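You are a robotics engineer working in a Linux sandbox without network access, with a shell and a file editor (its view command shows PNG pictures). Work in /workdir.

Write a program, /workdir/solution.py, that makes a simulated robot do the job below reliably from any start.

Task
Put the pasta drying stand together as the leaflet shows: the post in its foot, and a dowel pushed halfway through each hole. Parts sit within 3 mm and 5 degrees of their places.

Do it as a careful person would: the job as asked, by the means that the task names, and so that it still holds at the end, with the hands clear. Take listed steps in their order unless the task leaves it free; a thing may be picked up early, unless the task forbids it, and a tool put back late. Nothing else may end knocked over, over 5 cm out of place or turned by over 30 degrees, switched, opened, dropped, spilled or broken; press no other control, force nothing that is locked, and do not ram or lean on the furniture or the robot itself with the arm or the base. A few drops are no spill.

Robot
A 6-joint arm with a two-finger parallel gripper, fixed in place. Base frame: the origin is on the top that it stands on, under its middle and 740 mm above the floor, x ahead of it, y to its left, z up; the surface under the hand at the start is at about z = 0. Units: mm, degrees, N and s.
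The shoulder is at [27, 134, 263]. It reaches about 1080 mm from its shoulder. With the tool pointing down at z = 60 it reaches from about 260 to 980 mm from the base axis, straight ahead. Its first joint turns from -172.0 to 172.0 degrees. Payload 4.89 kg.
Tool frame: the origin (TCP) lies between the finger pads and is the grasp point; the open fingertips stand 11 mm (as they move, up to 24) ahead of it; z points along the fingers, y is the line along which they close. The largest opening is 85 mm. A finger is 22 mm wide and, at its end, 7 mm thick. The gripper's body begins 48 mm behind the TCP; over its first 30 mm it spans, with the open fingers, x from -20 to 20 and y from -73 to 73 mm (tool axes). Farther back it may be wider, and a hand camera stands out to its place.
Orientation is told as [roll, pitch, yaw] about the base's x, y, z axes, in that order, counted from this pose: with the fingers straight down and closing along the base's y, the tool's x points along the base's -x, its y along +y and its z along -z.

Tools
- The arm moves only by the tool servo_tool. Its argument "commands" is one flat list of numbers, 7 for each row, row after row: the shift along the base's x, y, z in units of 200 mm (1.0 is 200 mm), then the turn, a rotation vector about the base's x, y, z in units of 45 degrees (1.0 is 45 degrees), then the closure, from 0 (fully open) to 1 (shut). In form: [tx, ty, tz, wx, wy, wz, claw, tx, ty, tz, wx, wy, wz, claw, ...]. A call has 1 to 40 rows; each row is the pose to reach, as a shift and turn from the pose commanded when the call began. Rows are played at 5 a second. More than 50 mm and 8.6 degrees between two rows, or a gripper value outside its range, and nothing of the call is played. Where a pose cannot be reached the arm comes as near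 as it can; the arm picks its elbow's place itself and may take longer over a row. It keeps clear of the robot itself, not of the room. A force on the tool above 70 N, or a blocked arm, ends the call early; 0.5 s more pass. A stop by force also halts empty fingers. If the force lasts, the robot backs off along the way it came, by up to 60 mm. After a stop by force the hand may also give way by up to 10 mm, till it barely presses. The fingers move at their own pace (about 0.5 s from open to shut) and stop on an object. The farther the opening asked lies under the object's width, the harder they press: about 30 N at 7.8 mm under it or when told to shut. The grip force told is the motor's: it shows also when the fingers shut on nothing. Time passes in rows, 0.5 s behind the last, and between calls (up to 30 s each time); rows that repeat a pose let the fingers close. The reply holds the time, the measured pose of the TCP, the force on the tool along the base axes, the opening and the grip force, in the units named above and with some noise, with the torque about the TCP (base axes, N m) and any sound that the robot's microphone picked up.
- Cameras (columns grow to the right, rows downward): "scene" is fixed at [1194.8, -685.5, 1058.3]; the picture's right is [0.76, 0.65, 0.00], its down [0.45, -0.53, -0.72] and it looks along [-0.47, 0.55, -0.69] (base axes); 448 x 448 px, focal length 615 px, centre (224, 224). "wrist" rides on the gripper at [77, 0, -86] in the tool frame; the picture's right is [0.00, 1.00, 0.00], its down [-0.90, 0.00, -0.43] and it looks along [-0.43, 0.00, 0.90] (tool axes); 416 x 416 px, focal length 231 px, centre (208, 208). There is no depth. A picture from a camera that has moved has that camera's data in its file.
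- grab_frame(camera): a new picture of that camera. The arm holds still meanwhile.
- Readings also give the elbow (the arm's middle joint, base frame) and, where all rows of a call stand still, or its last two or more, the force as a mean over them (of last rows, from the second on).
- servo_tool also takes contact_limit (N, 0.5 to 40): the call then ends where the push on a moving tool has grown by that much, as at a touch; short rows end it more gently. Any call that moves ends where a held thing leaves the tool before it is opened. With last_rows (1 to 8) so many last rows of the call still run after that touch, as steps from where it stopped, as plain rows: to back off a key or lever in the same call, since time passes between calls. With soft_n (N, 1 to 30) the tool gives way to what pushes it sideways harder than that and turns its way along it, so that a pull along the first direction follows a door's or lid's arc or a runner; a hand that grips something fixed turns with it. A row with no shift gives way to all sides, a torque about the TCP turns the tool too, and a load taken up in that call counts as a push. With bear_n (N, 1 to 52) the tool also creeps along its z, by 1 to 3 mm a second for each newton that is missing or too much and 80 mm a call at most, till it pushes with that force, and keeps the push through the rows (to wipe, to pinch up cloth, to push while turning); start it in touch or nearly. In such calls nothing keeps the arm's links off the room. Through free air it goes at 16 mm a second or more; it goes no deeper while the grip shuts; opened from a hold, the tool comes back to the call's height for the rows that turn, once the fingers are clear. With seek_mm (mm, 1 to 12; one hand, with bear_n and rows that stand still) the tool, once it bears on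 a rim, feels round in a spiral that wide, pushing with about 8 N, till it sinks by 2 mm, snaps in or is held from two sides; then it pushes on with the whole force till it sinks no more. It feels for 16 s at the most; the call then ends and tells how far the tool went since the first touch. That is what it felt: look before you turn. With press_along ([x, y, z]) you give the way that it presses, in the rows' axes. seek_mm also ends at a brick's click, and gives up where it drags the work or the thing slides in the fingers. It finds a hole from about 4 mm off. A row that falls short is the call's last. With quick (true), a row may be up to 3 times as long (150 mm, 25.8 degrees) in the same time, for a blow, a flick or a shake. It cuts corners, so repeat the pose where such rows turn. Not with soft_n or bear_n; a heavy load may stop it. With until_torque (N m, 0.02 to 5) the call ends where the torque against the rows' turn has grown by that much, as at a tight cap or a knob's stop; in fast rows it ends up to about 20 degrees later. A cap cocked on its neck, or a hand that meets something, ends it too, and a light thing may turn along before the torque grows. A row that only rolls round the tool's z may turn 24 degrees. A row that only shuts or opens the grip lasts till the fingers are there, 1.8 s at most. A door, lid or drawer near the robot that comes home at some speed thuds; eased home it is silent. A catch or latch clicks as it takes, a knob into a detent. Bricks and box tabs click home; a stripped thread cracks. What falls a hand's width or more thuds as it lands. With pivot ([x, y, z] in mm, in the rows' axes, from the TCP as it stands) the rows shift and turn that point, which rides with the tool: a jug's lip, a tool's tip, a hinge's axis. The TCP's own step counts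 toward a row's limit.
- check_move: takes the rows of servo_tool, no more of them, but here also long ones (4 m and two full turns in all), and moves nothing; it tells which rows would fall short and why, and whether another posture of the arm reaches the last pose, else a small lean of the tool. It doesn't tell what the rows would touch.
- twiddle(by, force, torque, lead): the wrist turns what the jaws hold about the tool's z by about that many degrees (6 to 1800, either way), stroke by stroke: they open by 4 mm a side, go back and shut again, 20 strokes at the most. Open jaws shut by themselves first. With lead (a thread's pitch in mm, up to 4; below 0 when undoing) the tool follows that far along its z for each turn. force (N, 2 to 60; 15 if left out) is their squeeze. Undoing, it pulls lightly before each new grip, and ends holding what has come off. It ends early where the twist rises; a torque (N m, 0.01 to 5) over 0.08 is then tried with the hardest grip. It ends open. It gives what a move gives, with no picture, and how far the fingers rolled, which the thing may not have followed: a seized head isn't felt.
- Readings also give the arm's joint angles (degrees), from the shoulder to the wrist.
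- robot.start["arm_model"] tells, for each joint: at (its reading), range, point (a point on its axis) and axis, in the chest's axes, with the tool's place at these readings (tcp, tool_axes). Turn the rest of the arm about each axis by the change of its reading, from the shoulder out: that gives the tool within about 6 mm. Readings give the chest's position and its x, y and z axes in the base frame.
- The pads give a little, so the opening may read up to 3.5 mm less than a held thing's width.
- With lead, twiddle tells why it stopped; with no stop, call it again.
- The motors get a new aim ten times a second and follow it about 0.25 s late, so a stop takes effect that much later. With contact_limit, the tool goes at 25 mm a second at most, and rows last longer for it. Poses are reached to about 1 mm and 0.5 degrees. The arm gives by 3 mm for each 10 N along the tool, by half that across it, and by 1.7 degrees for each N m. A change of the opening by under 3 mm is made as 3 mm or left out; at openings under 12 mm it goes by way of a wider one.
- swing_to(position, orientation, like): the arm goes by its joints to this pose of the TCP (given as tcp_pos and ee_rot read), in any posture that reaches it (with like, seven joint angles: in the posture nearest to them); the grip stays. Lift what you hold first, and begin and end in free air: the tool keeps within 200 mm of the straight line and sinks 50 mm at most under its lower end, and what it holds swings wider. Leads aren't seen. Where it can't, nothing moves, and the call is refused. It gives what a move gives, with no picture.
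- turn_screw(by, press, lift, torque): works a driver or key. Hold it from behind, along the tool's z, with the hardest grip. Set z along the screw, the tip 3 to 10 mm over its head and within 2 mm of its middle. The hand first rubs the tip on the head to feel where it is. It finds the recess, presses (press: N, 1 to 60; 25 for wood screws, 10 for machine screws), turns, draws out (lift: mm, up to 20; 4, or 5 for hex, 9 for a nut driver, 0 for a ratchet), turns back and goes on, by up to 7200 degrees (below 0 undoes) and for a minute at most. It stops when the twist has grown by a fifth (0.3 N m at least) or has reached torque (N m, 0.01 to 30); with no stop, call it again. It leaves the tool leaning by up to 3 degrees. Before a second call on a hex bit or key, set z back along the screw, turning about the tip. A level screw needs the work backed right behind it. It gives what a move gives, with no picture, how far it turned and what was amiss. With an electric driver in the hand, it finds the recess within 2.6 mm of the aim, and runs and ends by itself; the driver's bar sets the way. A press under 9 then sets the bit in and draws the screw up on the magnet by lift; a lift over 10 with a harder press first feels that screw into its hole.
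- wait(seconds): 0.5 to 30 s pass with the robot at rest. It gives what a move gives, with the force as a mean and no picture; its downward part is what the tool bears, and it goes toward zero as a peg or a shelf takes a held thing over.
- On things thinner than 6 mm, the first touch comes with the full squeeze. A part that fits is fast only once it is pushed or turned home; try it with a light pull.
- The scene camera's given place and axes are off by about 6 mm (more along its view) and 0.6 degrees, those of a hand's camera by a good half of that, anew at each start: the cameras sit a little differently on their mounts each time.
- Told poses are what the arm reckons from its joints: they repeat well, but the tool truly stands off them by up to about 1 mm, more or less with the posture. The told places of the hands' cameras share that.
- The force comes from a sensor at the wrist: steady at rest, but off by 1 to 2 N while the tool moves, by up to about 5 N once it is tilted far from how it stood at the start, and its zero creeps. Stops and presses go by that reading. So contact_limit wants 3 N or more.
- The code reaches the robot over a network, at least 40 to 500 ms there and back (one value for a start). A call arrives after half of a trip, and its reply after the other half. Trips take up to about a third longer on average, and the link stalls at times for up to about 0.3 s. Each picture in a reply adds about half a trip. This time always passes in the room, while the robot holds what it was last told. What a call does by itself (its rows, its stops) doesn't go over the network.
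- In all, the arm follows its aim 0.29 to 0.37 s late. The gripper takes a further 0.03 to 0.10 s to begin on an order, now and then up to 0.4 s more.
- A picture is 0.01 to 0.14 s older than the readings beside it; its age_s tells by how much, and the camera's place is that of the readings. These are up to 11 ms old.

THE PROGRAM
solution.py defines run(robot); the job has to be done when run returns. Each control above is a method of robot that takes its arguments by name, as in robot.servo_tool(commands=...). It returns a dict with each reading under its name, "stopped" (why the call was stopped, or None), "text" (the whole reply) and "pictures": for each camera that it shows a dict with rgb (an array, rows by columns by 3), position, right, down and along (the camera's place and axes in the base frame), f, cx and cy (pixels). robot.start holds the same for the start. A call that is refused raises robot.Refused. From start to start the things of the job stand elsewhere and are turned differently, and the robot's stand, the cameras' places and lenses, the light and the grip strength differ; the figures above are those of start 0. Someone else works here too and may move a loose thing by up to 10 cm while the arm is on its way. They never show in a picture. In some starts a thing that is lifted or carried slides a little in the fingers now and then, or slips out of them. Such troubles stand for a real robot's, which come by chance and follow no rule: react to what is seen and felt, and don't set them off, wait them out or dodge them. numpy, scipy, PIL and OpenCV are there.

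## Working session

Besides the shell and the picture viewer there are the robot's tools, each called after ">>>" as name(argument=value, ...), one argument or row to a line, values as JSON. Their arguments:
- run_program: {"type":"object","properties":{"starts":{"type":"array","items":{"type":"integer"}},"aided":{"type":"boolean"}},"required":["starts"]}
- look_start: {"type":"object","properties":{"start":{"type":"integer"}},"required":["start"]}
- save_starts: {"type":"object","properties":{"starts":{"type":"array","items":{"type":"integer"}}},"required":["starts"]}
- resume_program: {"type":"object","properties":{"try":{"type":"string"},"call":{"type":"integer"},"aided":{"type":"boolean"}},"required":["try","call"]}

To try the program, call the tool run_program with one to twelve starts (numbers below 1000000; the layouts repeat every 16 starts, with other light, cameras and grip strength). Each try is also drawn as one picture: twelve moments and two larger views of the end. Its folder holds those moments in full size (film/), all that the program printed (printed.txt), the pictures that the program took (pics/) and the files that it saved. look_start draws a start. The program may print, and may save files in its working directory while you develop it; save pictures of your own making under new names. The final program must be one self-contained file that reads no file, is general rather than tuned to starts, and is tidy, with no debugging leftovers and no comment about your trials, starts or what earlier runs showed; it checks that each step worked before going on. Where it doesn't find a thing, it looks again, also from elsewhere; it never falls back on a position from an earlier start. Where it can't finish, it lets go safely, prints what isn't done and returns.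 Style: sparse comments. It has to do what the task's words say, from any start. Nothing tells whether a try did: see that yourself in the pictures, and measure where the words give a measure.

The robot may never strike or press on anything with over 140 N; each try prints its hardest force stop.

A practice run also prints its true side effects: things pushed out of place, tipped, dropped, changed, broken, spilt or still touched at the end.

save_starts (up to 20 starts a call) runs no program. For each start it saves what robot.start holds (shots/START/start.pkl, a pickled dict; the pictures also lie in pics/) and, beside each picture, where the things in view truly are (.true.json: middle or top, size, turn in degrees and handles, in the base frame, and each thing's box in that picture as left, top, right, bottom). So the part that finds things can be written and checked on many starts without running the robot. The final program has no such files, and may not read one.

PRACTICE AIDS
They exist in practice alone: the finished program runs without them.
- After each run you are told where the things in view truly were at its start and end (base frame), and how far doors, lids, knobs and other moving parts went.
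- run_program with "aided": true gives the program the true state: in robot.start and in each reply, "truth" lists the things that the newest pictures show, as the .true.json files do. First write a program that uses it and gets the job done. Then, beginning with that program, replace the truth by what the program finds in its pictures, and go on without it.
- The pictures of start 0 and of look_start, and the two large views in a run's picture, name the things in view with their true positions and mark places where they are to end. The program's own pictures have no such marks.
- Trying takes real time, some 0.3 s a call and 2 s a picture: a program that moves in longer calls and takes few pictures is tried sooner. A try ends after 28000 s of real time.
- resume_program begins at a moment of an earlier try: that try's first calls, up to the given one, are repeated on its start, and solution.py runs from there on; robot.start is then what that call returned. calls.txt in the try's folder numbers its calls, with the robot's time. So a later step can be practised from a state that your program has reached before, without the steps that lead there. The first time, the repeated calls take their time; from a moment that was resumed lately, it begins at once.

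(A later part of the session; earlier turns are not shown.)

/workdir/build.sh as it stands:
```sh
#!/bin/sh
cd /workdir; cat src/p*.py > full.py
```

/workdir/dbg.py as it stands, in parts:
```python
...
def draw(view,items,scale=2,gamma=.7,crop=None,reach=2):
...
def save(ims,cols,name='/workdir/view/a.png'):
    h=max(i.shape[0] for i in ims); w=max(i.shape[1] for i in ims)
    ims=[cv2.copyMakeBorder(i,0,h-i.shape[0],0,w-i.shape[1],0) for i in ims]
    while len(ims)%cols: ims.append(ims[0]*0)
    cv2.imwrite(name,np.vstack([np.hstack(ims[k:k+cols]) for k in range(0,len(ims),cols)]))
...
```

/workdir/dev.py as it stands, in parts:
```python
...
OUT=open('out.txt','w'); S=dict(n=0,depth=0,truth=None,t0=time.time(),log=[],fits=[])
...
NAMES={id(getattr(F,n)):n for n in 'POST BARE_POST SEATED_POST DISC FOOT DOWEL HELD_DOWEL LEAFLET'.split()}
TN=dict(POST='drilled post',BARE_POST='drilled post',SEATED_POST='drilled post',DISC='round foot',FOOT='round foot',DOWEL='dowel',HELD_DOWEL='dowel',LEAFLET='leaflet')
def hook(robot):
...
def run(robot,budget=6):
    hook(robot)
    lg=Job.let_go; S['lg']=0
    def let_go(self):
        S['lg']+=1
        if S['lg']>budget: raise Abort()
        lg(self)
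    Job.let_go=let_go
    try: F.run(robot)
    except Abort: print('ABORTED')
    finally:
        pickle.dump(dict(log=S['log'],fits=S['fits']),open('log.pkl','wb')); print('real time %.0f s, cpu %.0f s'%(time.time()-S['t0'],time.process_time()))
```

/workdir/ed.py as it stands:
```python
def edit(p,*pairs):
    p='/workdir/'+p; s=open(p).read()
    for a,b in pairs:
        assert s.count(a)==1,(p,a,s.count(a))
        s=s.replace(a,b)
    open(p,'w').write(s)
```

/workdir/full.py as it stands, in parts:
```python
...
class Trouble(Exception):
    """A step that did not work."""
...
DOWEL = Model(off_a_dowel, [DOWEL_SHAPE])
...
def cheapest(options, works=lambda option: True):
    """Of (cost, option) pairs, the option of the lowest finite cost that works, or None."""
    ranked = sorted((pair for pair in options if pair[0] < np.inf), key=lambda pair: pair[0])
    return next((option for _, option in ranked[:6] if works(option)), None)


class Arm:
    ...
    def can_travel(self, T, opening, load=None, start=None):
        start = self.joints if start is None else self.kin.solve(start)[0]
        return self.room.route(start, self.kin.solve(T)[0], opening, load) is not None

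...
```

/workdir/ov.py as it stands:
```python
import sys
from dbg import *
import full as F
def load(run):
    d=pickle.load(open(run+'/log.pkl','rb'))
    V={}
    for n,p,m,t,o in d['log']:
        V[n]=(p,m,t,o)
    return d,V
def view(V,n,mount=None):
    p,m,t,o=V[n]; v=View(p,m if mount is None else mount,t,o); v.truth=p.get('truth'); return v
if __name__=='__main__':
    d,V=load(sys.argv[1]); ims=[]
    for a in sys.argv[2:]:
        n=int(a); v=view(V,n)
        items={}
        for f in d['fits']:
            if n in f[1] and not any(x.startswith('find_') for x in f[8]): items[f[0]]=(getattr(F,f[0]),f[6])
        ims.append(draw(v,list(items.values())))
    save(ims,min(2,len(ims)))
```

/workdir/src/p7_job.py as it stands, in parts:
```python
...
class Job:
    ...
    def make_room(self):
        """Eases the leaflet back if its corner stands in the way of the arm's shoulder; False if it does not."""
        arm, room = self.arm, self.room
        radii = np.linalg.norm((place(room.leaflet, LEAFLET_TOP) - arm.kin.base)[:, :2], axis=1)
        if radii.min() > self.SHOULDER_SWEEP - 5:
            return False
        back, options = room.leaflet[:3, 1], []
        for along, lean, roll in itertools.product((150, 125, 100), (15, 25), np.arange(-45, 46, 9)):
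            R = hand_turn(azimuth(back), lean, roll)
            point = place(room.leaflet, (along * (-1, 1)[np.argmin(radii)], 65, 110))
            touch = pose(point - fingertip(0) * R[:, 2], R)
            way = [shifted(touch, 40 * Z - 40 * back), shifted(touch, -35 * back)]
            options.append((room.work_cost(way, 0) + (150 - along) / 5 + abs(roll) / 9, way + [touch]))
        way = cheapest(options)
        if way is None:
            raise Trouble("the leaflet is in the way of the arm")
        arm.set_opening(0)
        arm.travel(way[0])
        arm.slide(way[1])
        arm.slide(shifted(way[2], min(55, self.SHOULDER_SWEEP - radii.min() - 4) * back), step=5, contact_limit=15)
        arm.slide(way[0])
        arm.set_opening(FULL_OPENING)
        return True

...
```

>>> run_program(
  starts=[80,87,90,98],
  aided=true,
)

```text
start 80: the program crashed; ended at 183 s after 89 calls; force stops 0; side effects: none; picture: runs/027_start80/film.png
truly, at the start (base frame, mm): round foot middle [587.0, 197.0, 14.0], turned 179.0 degrees; drilled post middle [648.0, -54.0, 17.0], turned 46.0 degrees; dowel middle [344.0, 51.0, 21.0], turned 20.0 degrees; dowel middle [327.0, 95.0, 21.0], turned 20.0 degrees; dowel middle [312.0, 137.0, 21.0], turned 20.0 degrees; dowel middle [851.0, -8.0, 21.0], turned 1.0 degrees; dowel middle [850.0, 39.0, 21.0], turned 1.0 degrees; dowel middle [850.0, 84.0, 21.0], turned 1.0 degrees; dowel rest middle [327.0, 94.0, 11.0], turned 20.0 degrees
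truly, at the end (base frame, mm): round foot middle [586.0, 197.0, 14.0], turned 179.0 degrees; drilled post middle [587.0, 197.0, 148.0], turned 179.0 degrees; dowel middle [344.0, 51.0, 21.0], turned 20.0 degrees; dowel middle [327.0, 95.0, 21.0], turned 20.0 degrees; dowel middle [312.0, 137.0, 21.0], turned 20.0 degrees; dowel middle [852.0, -9.0, 21.0], turned 1.0 degrees; dowel middle [851.0, 38.0, 21.0], turned 1.0 degrees; dowel middle [587.0, 197.0, 128.0], turned 179.0 degrees
real time 177 s, cpu 17 s
Traceback (most recent call last):
  File "/workdir/dev.py", line 67, in run
    try: F.run(robot)
         ~~~~~^^^^^^^
  File "/workdir/full.py", line 1671, in run
    undone = job.do()
  File "/workdir/full.py", line 1662, in do
    undone = ["dowel %d" % (k + 1) for k in range(len(HOLES)) if not self.persist("dowel %d" % (k + 1), self.fill_hole, k)]
                                                                     ~~~~~~~~~~~~^^^^^^^^^^^^^^^^^^^^^^^^^^^^^^^^^^^^^^^^^
  File "/workdir/full.py", line 1007, in persist
    step(*args)
    ~~~~^^^^^^^
  File "/workdir/dev.py", line 50, in w
    r=f(self,*a,**k)
  File "/workdir/full.py", line 1641, in fill_hole
    self.centre_dowel(k)
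    ~~~~~~~~~~~~~~~~~^^^
  File "/workdir/dev.py", line 50, in w
    r=f(self,*a,**k)
  File "/workdir/full.py", line 1631, in centre_dowel
    if not self.measure_dowel(k, self.check_stand()):
                                 ~~~~~~~~~~~~~~~~^^
  File "/workdir/dev.py", line 50, in w
    r=f(self,*a,**k)
  File "/workdir/full.py", line 1400, in check_stand
    post, share = fit(stand, views, post, pivot, (0.3, 0.3, 0.1, 0.05, 0.05, 1), (5, 3, 2))
                  ~~~^^^^^^^^^^^^^^^^^^^^^^^^^^^^^^^^^^^^^^^^^^^^^^^^^^^^^^^^^^^^^^^^^^^^^^
  File "/workdir/dev.py", line 26, in fit
    R,s=f0(model,views,T,frame,spread,reaches); n=NAMES[id(model)]
                                                  ~~~~~^^^^^^^^^^^
KeyError: 140133300725840

start 87: the program crashed; ended at 216 s after 101 calls; force stops 0; side effects: none; picture: runs/027_start87/film.png
truly, at the start (base frame, mm): round foot middle [555.0, 17.0, 14.0], turned -73.0 degrees; drilled post middle [448.0, -201.0, 17.0], turned 46.0 degrees; dowel middle [808.0, 247.0, 21.0], turned -163.0 degrees; dowel middle [822.0, 201.0, 21.0], turned -163.0 degrees; dowel middle [836.0, 159.0, 21.0], turned -163.0 degrees; dowel middle [354.0, 278.0, 21.0], turned 165.0 degrees; dowel middle [341.0, 232.0, 21.0], turned 165.0 degrees; dowel middle [330.0, 189.0, 21.0], turned 165.0 degrees; dowel rest middle [342.0, 233.0, 11.0], turned 165.0 degrees; dowel rest middle [822.0, 202.0, 11.0], turned -163.0 degrees; post block middle [360.0, -5.0, 13.0], turned 180.0 degrees
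truly, at the end (base frame, mm): round foot middle [555.0, 18.0, 14.0], turned -73.0 degrees; drilled post middle [555.0, 18.0, 148.0], turned 17.0 degrees; dowel middle [594.0, 31.0, 127.0], turned 19.0 degrees; dowel middle [822.0, 201.0, 21.0], turned -163.0 degrees; dowel middle [836.0, 159.0, 21.0], turned -163.0 degrees; dowel middle [354.0, 278.0, 21.0], turned 165.0 degrees; dowel middle [341.0, 232.0, 21.0], turned 165.0 degrees; dowel middle [330.0, 189.0, 21.0], turned 165.0 degrees
real time 207 s, cpu 21 s
Traceback (most recent call last):
  File "/workdir/dev.py", line 67, in run
    try: F.run(robot)
         ~~~~~^^^^^^^
  File "/workdir/full.py", line 1671, in run
    undone = job.do()
  File "/workdir/full.py", line 1662, in do
    undone = ["dowel %d" % (k + 1) for k in range(len(HOLES)) if not self.persist("dowel %d" % (k + 1), self.fill_hole, k)]
                                                                     ~~~~~~~~~~~~^^^^^^^^^^^^^^^^^^^^^^^^^^^^^^^^^^^^^^^^^
  File "/workdir/full.py", line 1007, in persist
    step(*args)
    ~~~~^^^^^^^
  File "/workdir/dev.py", line 50, in w
    r=f(self,*a,**k)
  File "/workdir/full.py", line 1641, in fill_hole
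    self.centre_dowel(k)
    ~~~~~~~~~~~~~~~~~^^^
  File "/workdir/dev.py", line 50, in w
    r=f(self,*a,**k)
  File "/workdir/full.py", line 1631, in centre_dowel
    if not self.measure_dowel(k, self.check_stand()):
                                 ~~~~~~~~~~~~~~~~^^
  File "/workdir/dev.py", line 50, in w
    r=f(self,*a,**k)
  File "/workdir/full.py", line 1400, in check_stand
    post, share = fit(stand, views, post, pivot, (0.3, 0.3, 0.1, 0.05, 0.05, 1), (5, 3, 2))
                  ~~~^^^^^^^^^^^^^^^^^^^^^^^^^^^^^^^^^^^^^^^^^^^^^^^^^^^^^^^^^^^^^^^^^^^^^^
  File "/workdir/dev.py", line 26, in fit
    R,s=f0(model,views,T,frame,spread,reaches); n=NAMES[id(model)]
                                                  ~~~~~^^^^^^^^^^^
KeyError: 139819363368272

start 90: the program crashed; ended at 249 s after 121 calls; force stops 0; side effects: none; picture: runs/027_start90/film.png
truly, at the start (base frame, mm): round foot middle [537.0, -108.0, 14.0], turned -83.0 degrees; drilled post middle [686.0, -30.0, 17.0], turned 165.0 degrees; dowel middle [312.0, -385.0, 21.0], turned -10.0 degrees; dowel middle [320.0, -339.0, 21.0], turned -10.0 degrees; dowel middle [328.0, -295.0, 21.0], turned -10.0 degrees; dowel middle [854.0, -313.0, 21.0], turned -9.0 degrees; dowel middle [861.0, -266.0, 21.0], turned -9.0 degrees; dowel middle [869.0, -222.0, 21.0], turned -9.0 degrees; orzo jar middle [930.0, 195.0, 63.0], turned 10.0 degrees; post block middle [740.0, -95.0, 13.0], turned 0.0 degrees; durum flour bag middle [1070.0, 185.0, 90.0], turned -8.0 degrees; leaflet middle [372.0, 115.0, 133.0], turned -3.0 degrees
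truly, at the end (base frame, mm): round foot middle [537.0, -108.0, 14.0], turned -83.0 degrees; drilled post middle [537.0, -108.0, 148.0], turned -173.0 degrees; dowel middle [312.0, -385.0, 21.0], turned -10.0 degrees; dowel middle [320.0, -339.0, 21.0], turned -10.0 degrees; dowel middle [328.0, -295.0, 21.0], turned -10.0 degrees; dowel middle [854.0, -313.0, 21.0], turned -9.0 degrees; dowel middle [861.0, -267.0, 21.0], turned -9.0 degrees; dowel middle [537.0, -108.0, 128.0], turned -171.0 degrees
looking round: no free way for the arm
real time 247 s, cpu 34 s
Traceback (most recent call last):
  File "/workdir/dev.py", line 67, in run
    try: F.run(robot)
         ~~~~~^^^^^^^
  File "/workdir/full.py", line 1671, in run
    undone = job.do()
  File "/workdir/full.py", line 1662, in do
    undone = ["dowel %d" % (k + 1) for k in range(len(HOLES)) if not self.persist("dowel %d" % (k + 1), self.fill_hole, k)]
                                                                     ~~~~~~~~~~~~^^^^^^^^^^^^^^^^^^^^^^^^^^^^^^^^^^^^^^^^^
  File "/workdir/full.py", line 1007, in persist
    step(*args)
    ~~~~^^^^^^^
  File "/workdir/dev.py", line 50, in w
    r=f(self,*a,**k)
  File "/workdir/full.py", line 1641, in fill_hole
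    self.centre_dowel(k)
    ~~~~~~~~~~~~~~~~~^^^
  File "/workdir/dev.py", line 50, in w
    r=f(self,*a,**k)
  File "/workdir/full.py", line 1631, in centre_dowel
    if not self.measure_dowel(k, self.check_stand()):
                                 ~~~~~~~~~~~~~~~~^^
  File "/workdir/dev.py", line 50, in w
    r=f(self,*a,**k)
  File "/workdir/full.py", line 1400, in check_stand
    post, share = fit(stand, views, post, pivot, (0.3, 0.3, 0.1, 0.05, 0.05, 1), (5, 3, 2))
                  ~~~^^^^^^^^^^^^^^^^^^^^^^^^^^^^^^^^^^^^^^^^^^^^^^^^^^^^^^^^^^^^^^^^^^^^^^
  File "/workdir/dev.py", line 26, in fit
    R,s=f0(model,views,T,frame,spread,reaches); n=NAMES[id(model)]
                                                  ~~~~~^^^^^^^^^^^
KeyError: 139926716579408

start 98: the program crashed; ended at 161 s after 80 calls; force stops 0; side effects: none; picture: runs/027_start98/film.png
truly, at the start (base frame, mm): round foot middle [112.0, -574.0, 14.0], turned 78.0 degrees; drilled post middle [-103.0, -414.0, 17.0], turned 5.0 degrees; dowel middle [263.0, -832.0, 21.0], turned 102.0 degrees; dowel middle [216.0, -841.0, 21.0], turned 102.0 degrees; dowel middle [173.0, -850.0, 21.0], turned 102.0 degrees; dowel middle [230.0, -307.0, 21.0], turned 102.0 degrees; dowel middle [184.0, -317.0, 21.0], turned 102.0 degrees; dowel middle [140.0, -326.0, 21.0], turned 102.0 degrees; leaflet middle [-171.0, -810.0, 133.0], turned 82.0 degrees
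truly, at the end (base frame, mm): round foot middle [112.0, -574.0, 14.0], turned 78.0 degrees; drilled post middle [112.0, -574.0, 148.0], turned 168.0 degrees; dowel middle [207.0, -595.0, 125.0], turned -12.0 degrees; dowel middle [216.0, -841.0, 21.0], turned 102.0 degrees; dowel middle [173.0, -850.0, 21.0], turned 102.0 degrees; dowel middle [230.0, -307.0, 21.0], turned 102.0 degrees; dowel middle [184.0, -317.0, 21.0], turned 102.0 degrees; dowel middle [140.0, -326.0, 21.0], turned 102.0 degrees
real time 154 s, cpu 16 s
Traceback (most recent call last):
  File "/workdir/dev.py", line 67, in run
    try: F.run(robot)
         ~~~~~^^^^^^^
  File "/workdir/full.py", line 1671, in run
    undone = job.do()
  File "/workdir/full.py", line 1662, in do
    undone = ["dowel %d" % (k + 1) for k in range(len(HOLES)) if not self.persist("dowel %d" % (k + 1), self.fill_hole, k)]
                                                                     ~~~~~~~~~~~~^^^^^^^^^^^^^^^^^^^^^^^^^^^^^^^^^^^^^^^^^
  File "/workdir/full.py", line 1007, in persist
    step(*args)
    ~~~~^^^^^^^
  File "/workdir/dev.py", line 50, in w
    r=f(self,*a,**k)
  File "/workdir/full.py", line 1641, in fill_hole
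    self.centre_dowel(k)
    ~~~~~~~~~~~~~~~~~^^^
  File "/workdir/dev.py", line 50, in w
    r=f(self,*a,**k)
  File "/workdir/full.py", line 1631, in centre_dowel
    if not self.measure_dowel(k, self.check_stand()):
                                 ~~~~~~~~~~~~~~~~^^
  File "/workdir/dev.py", line 50, in w
    r=f(self,*a,**k)
  File "/workdir/full.py", line 1400, in check_stand
    post, share = fit(stand, views, post, pivot, (0.3, 0.3, 0.1, 0.05, 0.05, 1), (5, 3, 2))
                  ~~~^^^^^^^^^^^^^^^^^^^^^^^^^^^^^^^^^^^^^^^^^^^^^^^^^^^^^^^^^^^^^^^^^^^^^^
  File "/workdir/dev.py", line 26, in fit
    R,s=f0(model,views,T,frame,spread,reaches); n=NAMES[id(model)]
                                                  ~~~~~^^^^^^^^^^^
KeyError: 140020369096016
```

```bash
cd /workdir && python - <<'E'
from ed import edit
edit('dev.py',("n=NAMES[id(model)]","n=NAMES.get(id(model),'STAND')"),("TN=dict(","TN=dict(STAND='drilled post',"),
("    except Abort: print('ABORTED')\n","    except Abort: print('ABORTED')\n    except Exception:\n        import traceback; traceback.print_exc(file=OUT); print('CRASH',traceback.format_exc()[-300:])\n"))
edit('ov.py',("if n in f[1] and not","if n in f[1] and f[0]!='STAND' and not"))
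E
head -32 runs/027_start90/out.txt | cut -c1-200; for s in 80 87 90 98; do grep -A16 "> lower_post" runs/027_start$s/out.txt | grep -v "fit\|check_stand\|release\|fill_hole\|insert\|take_d\|locate_d\|plan_d" | cut -c1-130; done
```

```text
> survey [] #0 0s
  > find_layout [] #0 0s
    > rise [] #1 1s
    find_leaflet [4, 6] [371.1  14.3   0. ]ERR [ 4.5 -4.8 -0. ] yaw
    > look_round [] #6 9s
    find_leaflet [4, 6, 9, 10, 11, 12] [374.9  14.9   0.2]ERR [ 8.6 -4.9  0.6] yaw
    find_post [4, 6, 9, 10, 11, 12] [687.5 -32.4  16.9]ERR [ 1.5 -2.4 -0.1] yaw
  > make_room [] #12 19s
    #13 [592.6 -61.5 479.9] F [0.1 0.  0.9] w 0.0 T [0.01, 0.06, -0.01]
    !! no free way for the arm
  !! no free way for the arm
> let_go [] #13 29s
  > release [14.0] #13 29s
> survey [] #15 33s
  > find_layout [] #15 33s
    > rise [] #16 34s
    > look_round [] #21 39s
    find_leaflet [19, 21, 24, 25, 26, 27] [375.2  17.4   0. ]ERR [ 2.9 -1.9  0.2] yaw
    find_post [19, 21, 24, 25, 26, 27] [686.4 -30.9  17. ]ERR [ 0.4 -0.9 -0. ] yaw
  > make_room [] #27 49s
    #28 [591.5 -74.3 479.6] F [-0.1  0.1  1. ] w 0.0 T [0.03, 0.04, -0.03]
    #29 [292.7  41.  166.3] F [ 0.8 -1.6 -0.3] w 0.0 T [0.21, 0.11, -0.12]
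    #30 [292.3  46.  126.3] F [ 0.9 -1.5 -0.3] w 0.0 T [0.16, 0.01, -0.1]
    #31 [295.5  91.  126.2] F [ 0.4 -3.   0.7] w 0.0 T [0.19, 0.02, -0.19]
    #32 [292.7  41.2 165.7] F [ 0.4 -1.8 -0.2] w 0.0 T [0.18, 0.13, -0.12]
    #33 [292.7  41.2 165.6] F [ 0.7 -1.4 -0.5] w 85.1 T [0.18, 0.1, -0.13]
  > find_layout [] #33 63s
    > rise [] #34 64s
    > look_round [] #37 67s
    find_leaflet [36, 37, 40, 41, 42, 43] [377.9  37.6  -0.1]ERR [ 1.1  0.2 -0.2] yaw
    find_post [36, 37, 40, 41, 42, 43] [686.8 -28.9  17. ]ERR [ 0.8  1.1 -0. ] yaw
  > make_room [] #43 78s
  > lower_post [] #46 88s
    #47 [586.6 190.  217.7] F [-0.4 -0.6 -1.4] w 33.5 T [0.08, -0.06, 0.08]
    #48 STOP stopped in row 20: the force on the tool changed by as much as was asked; the commanded pose now lies on the row's li
    = True
          = [852.   82.1  21. ] ((0, 12), 130) draw [0. 0. 2.]
        find_dowels [58] [850.3  83.2  21. ]ERR [ 0.3 -0.8 -0. ] yaw | [851.4 -10.1  21. ]ERR [ 0.4 -2.1 -0. ] yaw | [851.3  38.2 
  > lower_post [] #60 124s
    #61 [551.1  28.4 172.8] F [ 3.7  0.9 -0.2] w 33.6 T [0.14, 0.25, -0.51]
    #62 STOP stopped in row 22: the force on the tool changed by as much as was asked; the commanded pose now lies on the row's li
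    = True
          = [809.7 249.4  21. ] ((180, 0), 90) draw [0. 0. 2.]
        find_dowels [72] [808.3 247.1  21. ]ERR [0.3 0.1 0. ] yaw -1 | [835.4 158.9  21. ]ERR [-0.6 -0.1  0. ] yaw | [822.3 201.6 
  > lower_post [] #74 145s
    #75 [ 536.9 -116.4  214.2] F [ 0.9 -0.6 -4.5] w 33.4 T [0.49, 0.04, 0.17]
    #76 STOP stopped in row 13: the force on the tool changed by as much as was asked; the commanded pose now lies on the row's li
    > wriggle [] #76 151s
      #77 [ 536.4 -116.9  182.2] F [ 1.  -0.3 -3.9] w 33.4 T [0.46, 0.01, 0.14]
      #78 [ 536.9 -116.4  180.5] F [ 1.9 -0.5  8.7] w 33.4 T [0.55, 0.07, -0.21]
      #79 [ 536.4 -116.1  173.1] F [ 0.9  0.2 -5.1] w 33.4 T [0.55, 0.02, 0.17]
      #80 [ 536.8 -116.2  169. ] F [2.1 0.9 5.7] w 33.4 T [0.43, 0.04, 0.26]
    = True
  > lower_post [] #45 86s
    #46 [ 104.8 -585.2  206.1] F [-1.3 -0.1 -1.3] w 33.6 T [-0.05, -0.15, -0.16]
    #47 STOP stopped in row 21: the force on the tool changed by as much as was asked; the commanded pose now lies on the row's li
    = True
          = [ 267.3 -834.    21. ] ((0, 0), 35) draw [0. 0. 2.]
        find_dowels [57] [ 262.8 -832.1   21. ]ERR [-0.2 -0.1  0. ] yaw | [ 172.2 -850.2   21. ]ERR [-0.8 -0.2 -0. ] yaw | [ 216.3
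```

```bash
cd /workdir && python - <<'E'
from ed import edit
edit('src/p7_job.py',('''        way = cheapest(options)
        if way is None:
            raise Trouble("the leaflet''','''        way = cheapest(options, lambda way: arm.can_travel(way[0], 0))
        if way is None:
            raise Trouble("the leaflet'''))
E
./build.sh; cat > summ.py <<'E'
import sys,pickle,glob,numpy as np
for run in sorted(sum([glob.glob('/workdir/runs/%s*'%a) for a in sys.argv[1:]],[])):
    try: d=pickle.load(open(run+'/log.pkl','rb'))
    except Exception: print(run,'no log'); continue
    first={}; last={}; foot=None; s=''; dw={}
    for n,p,m,t,o in d['log']:
        tr=p.get('truth') or []
        for x in tr:
            if x['name'] not in('dowel','dowel rest'): first.setdefault(x['name'],x); last[x['name']]=x
        f=[x for x in tr if x['name']=='round foot']
        if f: foot=np.array(f[0]['centre'][:2],float)
        for x in tr:
            if x['name']=='dowel' and x['centre'][2]>100 and foot is not None and np.linalg.norm(x['centre'][:2]-foot)<125: dw[int(round((x['centre'][2]-128)/24))]=np.linalg.norm(x['centre'][:2]-foot)
    mv={k:round(float(np.linalg.norm(np.subtract(first[k]['centre'],last[k]['centre'])))) for k in first if k!='drilled post'}
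    L=open(run+'/out.txt').read().split('\n')
    print(run[14:],'moved',{k:v for k,v in mv.items() if v>2},'dowels',' '.join('%.1f'%dw[k] for k in sorted(dw)),'post',last.get('drilled post',{}).get('tilt'),
      {k:sum('> '+k in l for l in L) for k in('lower_post','wriggle','aim','shift_dowel','straighten','let_go')})
E
python summ.py 027
```

```text
027_start80 moved {} dowels 1.0 post 0 {'lower_post': 1, 'wriggle': 0, 'aim': 1, 'shift_dowel': 0, 'straighten': 0, 'let_go': 0}
027_start87 moved {} dowels 41.1 post 0 {'lower_post': 1, 'wriggle': 0, 'aim': 1, 'shift_dowel': 0, 'straighten': 0, 'let_go': 1}
027_start90 moved {'leaflet': 23} dowels 0.0 post 0 {'lower_post': 1, 'wriggle': 1, 'aim': 1, 'shift_dowel': 0, 'straighten': 0, 'let_go': 1}
027_start98 moved {} dowels 97.3 post 0 {'lower_post': 1, 'wriggle': 0, 'aim': 1, 'shift_dowel': 0, 'straighten': 0, 'let_go': 0}
```

>>> run_program(
  starts=[80,87,90,98],
  aided=true,
)

```text
start 80: the program ran to its end; ended at 800 s after 392 calls; force stops 0; side effects: none; picture: runs/028_start80/film.png
truly, at the start (base frame, mm): round foot middle [587.0, 197.0, 14.0], turned 179.0 degrees; drilled post middle [648.0, -54.0, 17.0], turned 46.0 degrees; dowel middle [344.0, 51.0, 21.0], turned 20.0 degrees; dowel middle [327.0, 95.0, 21.0], turned 20.0 degrees; dowel middle [312.0, 137.0, 21.0], turned 20.0 degrees; dowel middle [851.0, -8.0, 21.0], turned 1.0 degrees; dowel middle [850.0, 39.0, 21.0], turned 1.0 degrees; dowel middle [850.0, 84.0, 21.0], turned 1.0 degrees; dowel rest middle [327.0, 94.0, 11.0], turned 20.0 degrees
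truly, at the end (base frame, mm): round foot middle [583.0, 195.0, 14.0], turned 179.0 degrees; drilled post middle [583.0, 195.0, 148.0], turned 179.0 degrees; dowel middle [584.0, 195.0, 200.0], turned -91.0 degrees; dowel middle [584.0, 195.0, 152.0], turned -151.0 degrees; dowel middle [583.0, 194.0, 176.0], turned -121.0 degrees; dowel middle [584.0, 194.0, 248.0], turned 149.0 degrees; dowel middle [584.0, 194.0, 224.0], turned 119.0 degrees; dowel middle [582.0, 195.0, 128.0], turned 179.0 degrees
dowel 3: the dowel was not seen in its hole
dowel 4: the dowel was not seen in its hole
dowel 4: the dowel was not seen in its hole
dowel 4: the dowel was not seen in its hole
dowel 4: the dowel was not seen in its hole
last check: the dowel was not seen in its hole
ABORTED
real time 810 s, cpu 45 s

start 87: the program ran to its end; ended at 641 s after 307 calls; force stops 0; side effects: none; picture: runs/028_start87/film.png
truly, at the start (base frame, mm): round foot middle [555.0, 17.0, 14.0], turned -73.0 degrees; drilled post middle [448.0, -201.0, 17.0], turned 46.0 degrees; dowel middle [808.0, 247.0, 21.0], turned -163.0 degrees; dowel middle [822.0, 201.0, 21.0], turned -163.0 degrees; dowel middle [836.0, 159.0, 21.0], turned -163.0 degrees; dowel middle [354.0, 278.0, 21.0], turned 165.0 degrees; dowel middle [341.0, 232.0, 21.0], turned 165.0 degrees; dowel middle [330.0, 189.0, 21.0], turned 165.0 degrees; dowel rest middle [342.0, 233.0, 11.0], turned 165.0 degrees; dowel rest middle [822.0, 202.0, 11.0], turned -163.0 degrees; post block middle [360.0, -5.0, 13.0], turned 180.0 degrees
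truly, at the end (base frame, mm): round foot middle [554.0, 17.0, 14.0], turned -74.0 degrees; drilled post middle [554.0, 17.0, 148.0], turned -73.0 degrees; dowel middle [555.0, 16.0, 128.0], turned -73.0 degrees; dowel middle [459.0, 40.0, 173.0], turned -13.0 degrees; dowel middle [555.0, 16.0, 152.0], turned -43.0 degrees; dowel middle [354.0, 278.0, 21.0], turned 165.0 degrees; dowel middle [341.0, 232.0, 21.0], turned 165.0 degrees; dowel middle [330.0, 189.0, 21.0], turned 165.0 degrees
post: it did not come up
post: the arm was stopped on its way (None)
dowel 2: the dowel did not go into the hole
dowel 3: the dowel was not seen in its hole
dowel 3: the dowel was not seen in its hole
dowel 3: the dowel was not seen in its hole
ABORTED
real time 692 s, cpu 45 s

start 90: the program ran to its end; ended at 768 s after 362 calls; force stops 0; side effects: none; picture: runs/028_start90/film.png
truly, at the start (base frame, mm): round foot middle [537.0, -108.0, 14.0], turned -83.0 degrees; drilled post middle [686.0, -30.0, 17.0], turned 165.0 degrees; dowel middle [312.0, -385.0, 21.0], turned -10.0 degrees; dowel middle [320.0, -339.0, 21.0], turned -10.0 degrees; dowel middle [328.0, -295.0, 21.0], turned -10.0 degrees; dowel middle [854.0, -313.0, 21.0], turned -9.0 degrees; dowel middle [861.0, -266.0, 21.0], turned -9.0 degrees; dowel middle [869.0, -222.0, 21.0], turned -9.0 degrees; orzo jar middle [930.0, 195.0, 63.0], turned 10.0 degrees; post block middle [740.0, -95.0, 13.0], turned 0.0 degrees; durum flour bag middle [1070.0, 185.0, 90.0], turned -8.0 degrees; leaflet middle [372.0, 115.0, 133.0], turned -3.0 degrees
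truly, at the end (base frame, mm): round foot middle [537.0, -107.0, 14.0], turned -83.0 degrees; drilled post middle [537.0, -107.0, 148.0], turned -173.0 degrees; dowel middle [537.0, -108.0, 200.0], turned -83.0 degrees; dowel middle [536.0, -107.0, 224.0], turned -53.0 degrees; dowel middle [538.0, -107.0, 248.0], turned -23.0 degrees; dowel middle [537.0, -108.0, 176.0], turned 67.0 degrees; dowel middle [536.0, -108.0, 152.0], turned 37.0 degrees; dowel middle [537.0, -107.0, 128.0], turned -174.0 degrees
looking round: the leaflet is in the way of the arm
last check: the dowel was not seen in its hole
last check: the dowel was not seen in its hole
last check: the dowel was not seen in its hole
Not done: the last check
real time 806 s, cpu 63 s

start 98: the program ran to its end; ended at 544 s after 282 calls; force stops 0; side effects: none; picture: runs/028_start98/film.png
truly, at the start (base frame, mm): round foot middle [112.0, -574.0, 14.0], turned 78.0 degrees; drilled post middle [-103.0, -414.0, 17.0], turned 5.0 degrees; dowel middle [263.0, -832.0, 21.0], turned 102.0 degrees; dowel middle [216.0, -841.0, 21.0], turned 102.0 degrees; dowel middle [173.0, -850.0, 21.0], turned 102.0 degrees; dowel middle [230.0, -307.0, 21.0], turned 102.0 degrees; dowel middle [184.0, -317.0, 21.0], turned 102.0 degrees; dowel middle [140.0, -326.0, 21.0], turned 102.0 degrees; leaflet middle [-171.0, -810.0, 133.0], turned 82.0 degrees
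truly, at the end (base frame, mm): round foot middle [114.0, -570.0, 14.0], turned 78.0 degrees; drilled post middle [114.0, -570.0, 148.0], turned 168.0 degrees; dowel middle [113.0, -570.0, 128.0], turned -12.0 degrees; dowel middle [112.0, -572.0, 176.0], turned -132.0 degrees; dowel middle [173.0, -850.0, 21.0], turned 102.0 degrees; dowel middle [230.0, -307.0, 21.0], turned 102.0 degrees; dowel middle [133.0, -482.0, 197.0], turned -102.0 degrees; dowel middle [114.0, -570.0, 152.0], turned -161.0 degrees
dowel 1: the dowel was not seen in its hole
dowel 1: the dowel was not seen in its hole
dowel 1: the dowel was not seen in its hole
dowel 3: the dowel was not seen in its hole
dowel 4: the dowel was not seen in its hole
dowel 4: the dowel was not seen in its hole
dowel 4: the dowel was not seen in its hole
ABORTED
real time 552 s, cpu 31 s
```

```bash
cd /workdir && python summ.py 028; for s in 80 87 90 98; do grep -B3 "^ *!! the dowel was not seen" runs/028_start$s/out.txt | grep "> measure" | awk '{printf "%s%s ", $3,$4}'; echo; done
cat > t_e.py <<'E'
from ov import *
def ends(run,n,scale=2):
    d,V=load(run); v=view(V,n)
    fs=[f for f in d['fits'] if f[0]=='DOWEL' and n in f[1] and 'measure_dowel' in f[8]]
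    return draw(v,[(DOWEL,f[6]) for f in fs[-1:]],scale=scale,gamma=1,crop=(60,0,360,300))
if __name__=='__main__':
    save([ends('runs/'+a.split(':')[0],int(a.split(':')[1])) for a in sys.argv[1:]],3)
E
```

```text
028_start80 moved {'round foot': 4} dowels 1.0 1.0 1.0 1.0 1.4 1.4 post 0 {'lower_post': 1, 'wriggle': 0, 'aim': 6, 'shift_dowel': 7, 'straighten': 0, 'let_go': 6}
028_start87 moved {} dowels 1.4 1.4 97.7 post 0 {'lower_post': 2, 'wriggle': 3, 'aim': 10, 'shift_dowel': 2, 'straighten': 0, 'let_go': 6}
028_start90 moved {'leaflet': 23} dowels 0.0 1.4 1.0 1.0 1.0 1.0 post 0 {'lower_post': 1, 'wriggle': 1, 'aim': 6, 'shift_dowel': 3, 'straighten': 0, 'let_go': 5}
028_start98 moved {'round foot': 4} dowels 1.0 0.0 2.8 90.0 post 0 {'lower_post': 1, 'wriggle': 0, 'aim': 6, 'shift_dowel': 5, 'straighten': 0, 'let_go': 6}
[2]#168 [3]#234 [3]#237 [3]#240 [3]#243 [5]#367 
[2]#301 [2]#304 [2]#307 
[4]#333 [4]#341 [4]#362 
[0]#80 [0]#83 [0]#86 [2]#199 [3]#276 [3]#279 [3]#282 
```

```bash
cd /workdir && python t_e.py 028_start80:168 028_start80:234 028_start87:301 028_start90:333 028_start98:80 028_start98:276
```

```text
(no output)
```

View /workdir/view/a.png

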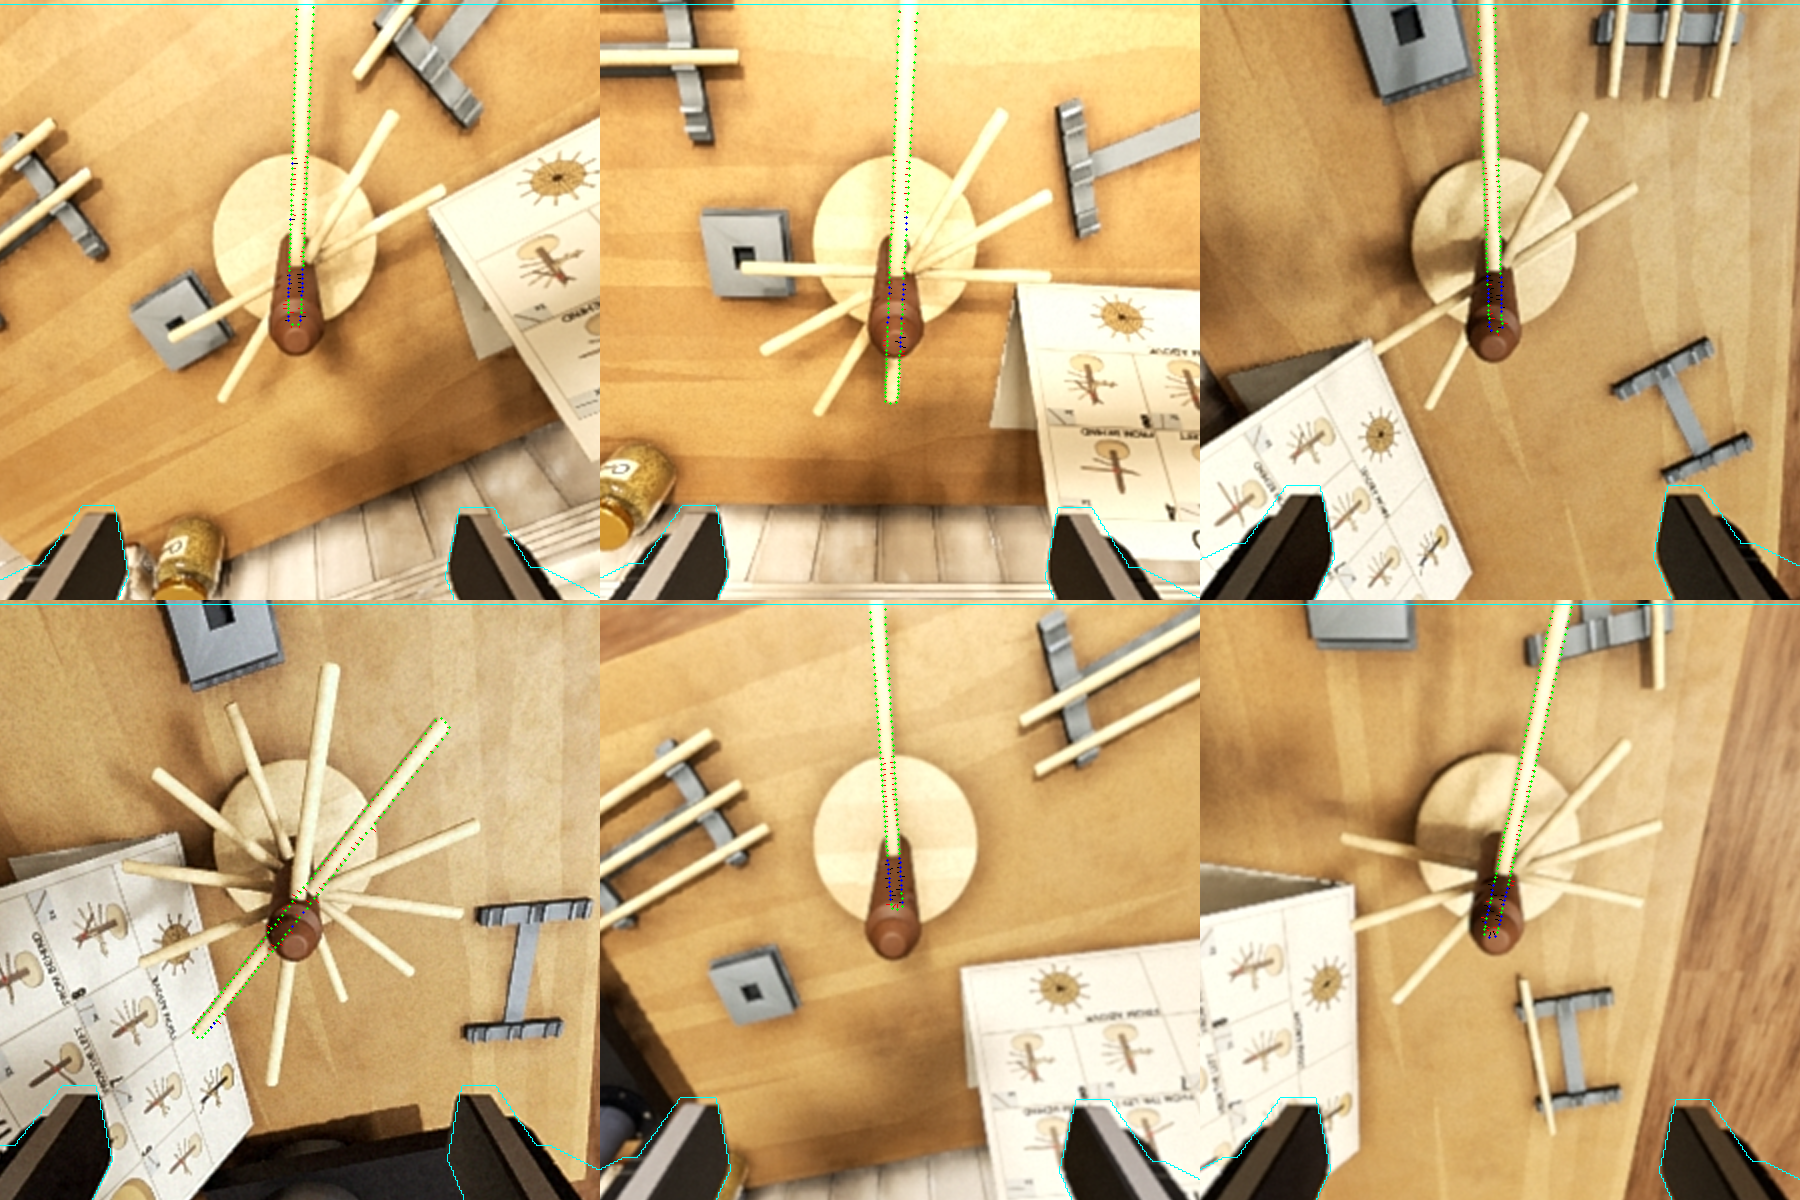

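```bash
cd /workdir && grep -n "" runs/028_start87/out.txt | sed -n 12,75p | cut -c1-190 | grep -v "^[0-9]*: *> \(release\|look_at_held\|locate_post\|plan_post\|take_post\)"
```

```text
14:      find_post [34] [ 446.8 -201.    17. ]ERR [-1.2 -0.   0. ] yaw
16:      > handy_place [] #34 69s
17:      = [  2.   10.7 -29.4] z [-0.2 -0.9  0.4] [ 0.2 -0.3 -0.9] aside True
18:    fit POST [37] share 0.73 moved [-0.   0.6  0. ] [6.3 0.  0.2] ERR [-0.8  0.4  0. ] yaw 46.1/-43.9 true 46.0 tilt 90.0 true 90
19:    fit POST [34, 37] share 0.71 moved [-0.2  0.6  0. ] [-0.1 -0.1 -1.7] ERR [-1.   0.1  0.6] yaw 46.0/-44.0 true 46.0 tilt 89.9 true 90
20:    > take [34.0] #37 79s
21:      #38 [ 416.9 -169.6   61. ] F [0.6 0.7 1.6] w 45.8 T [-0.07, 0.04, -0.02]
22:      #39 [ 426.6 -180.1   27.8] F [0.4 0.7 1.7] w 45.8 T [0.0, 0.08, -0.02]
23:      #40 [ 426.6 -180.1   27.8] F [0.3 0.9 2.1] w 33.2 T [0.01, 0.07, -0.02]
24:      #41 [ 416.8 -169.6  100.4] F [ 0.5  0.6 -0.3] w 33.2 T [-0.02, 0.13, -0.06]
25:    > let_go [] #42 97s
28:      find_post [49] [853.1 -17.   17. ]ERR [-0.9 -0.  -0. ] yaw
30:      = [  1.4   7.3 -21.5] z [-0.2 -0.9 -0.4] [-0.4  0.2 -0.9] aside False
31:    fit POST [52] share 0.88 moved [0.6 0.3 0. ] [0.7 0.  0. ] ERR [-0.2  0.  -0. ] yaw 65.9/-24.1 true 66.0 tilt 90.0 true 90
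32:    fit POST [49, 52] share 0.87 moved [-0.2 -0.5  0. ] [ 0.2 -0.  -0.2] ERR [-0.2 -0.1 -0.5] yaw 65.8/-24.1 true 66.0 tilt 90.2 true 90
33:    > take [34.0] #52 119s
34:      #53 [847.4 -14.1  56.3] F [ 0.4 -1.2 -2.9] w 46.5 T [0.18, 0.17, -0.03]
35:      #54 [834.2  -8.6  24.1] F [ 0.1 -1.1 -1.8] w 46.5 T [0.17, 0.24, -0.04]
36:      #55 [834.7  -9.3  25.5] F [ 0.4 -2.   1.4] w 33.2 T [0.07, 0.26, 0.01]
37:      #56 STOP stopped in row 9: the held thing left the tool; the commanded pose is now the measured one ['tcp_pos: [847.7, -15.0, 95.1]', 'ft_force: [0.0, -0.7, -3.0]', 'mean force: [-0
38:      !! it did not come up
39:    !! it did not come up
40:  !! it did not come up
41:> let_go [] #56 127s
43:> seat_post [] #58 130s
46:      find_post [61] [858.2 -20.2  17. ]ERR [ 0.2 -0.2 -0. ] yaw
48:      = [  0.4  11.  -19.9] z [-0.  -0.9 -0.4] [-0.3  0.3 -0.9] aside False
49:    fit POST [64] share 0.83 moved [0.4 0.  0. ] [1.3 0.  0.1] ERR [ 0.6 -0.3  0. ] yaw 65.2/-24.8 true 65.0 tilt 90.0 true 90
50:    fit POST [61, 64] share 0.88 moved [ 0.   0.4 -0.1] [-0.1 -0.  -0.4] ERR [ 0.4 -0.3  0.5] yaw 65.1/-24.9 true 65.0 tilt 89.9 true 90
51:    > take [34.0] #64 141s
52:      #65 [851.2 -23.6  60.1] F [ 0.2 -1.6 -2.9] w 45.8 T [0.3, 0.12, -0.04]
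53:      #66 [839.9 -13.5  28.3] F [-0.3 -1.5 -2.6] w 45.8 T [0.31, 0.06, -0.06]
54:      #67 [839.8 -13.5  28.4] F [-0.6 -1.7 -2.1] w 33.6 T [0.29, 0.02, -0.08]
55:      #68 [851.3 -23.4  99.9] F [ 0.  -1.5 -4. ] w 33.6 T [0.24, 0.15, -0.03]
57:    fit POST [70] share 0.84 moved [-0.6 -2.7 -0.8] [ 1.  -0.1  2.9] ERR [-0.5  0.7 -3.1] yaw 45.0/-44.9 true 45.0 tilt 91.2 true 90
58:    fit POST [70] share 0.84 moved [-0.6 -2.7 -0.8] [ 1.  -0.1  2.9] ERR [-0.5  0.7 -3.1] yaw 45.0/-44.9 true 45.0 tilt 91.2 true 90
59:  fit FOOT [70] share 0.93 moved [-0.2 -0.3 -0. ] [ 0.  -0.   0.2] ERR [-0.2 -0.5 -0.3] yaw 17.8/52.8 true -73.0 tilt 0.0 true 0
60:  #71 STOP None ['tcp_pos: [678.6, -27.0, 373.2]', 'ft_force: [3.9, 0.4, -1.0]', 'grip_width: 33.6', 'joint angles: [5.4, 22.0, 0.0, 100.5, 137.9, 154.8, 72.5]', "out of reach, approached
61:  !! the arm was stopped on its way (None)
62:> let_go [] #71 160s
64:> seat_post [] #75 176s
67:      find_post [78] [859.9 -16.1  17. ]ERR [-0.1 -0.1  0. ] yaw
69:      = [ -2.6  10.7 -19.9] z [ 0.2 -0.9 -0.4] [-0.3  0.3 -0.9] aside False
70:    fit POST [81] share 0.88 moved [0.5 0.2 0. ] [1.1 0.  0.1] ERR [ 0.4 -0.1  0. ] yaw 64.9/-25.1 true 65.0 tilt 90.0 true 90
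71:    fit POST [78, 81] share 0.88 moved [-0.2  0.6 -0.2] [-0.1 -0.  -0.1] ERR [ 0.2 -0.1  0.6] yaw 64.9/-25.1 true 65.0 tilt 89.9 true 90
72:    > take [34.0] #81 186s
73:      #82 [853.  -18.9  60.2] F [-0.  -1.7 -3. ] w 46.5 T [0.33, 0.14, -0.04]
74:      #83 [841.2  -9.   28.3] F [-0.1 -1.6 -2.5] w 46.5 T [0.3, 0.13, -0.03]
75:      #84 [841.1  -9.   28.3] F [-0.3 -1.7 -2. ] w 33.2 T [0.23, 0.03, -0.05]
```

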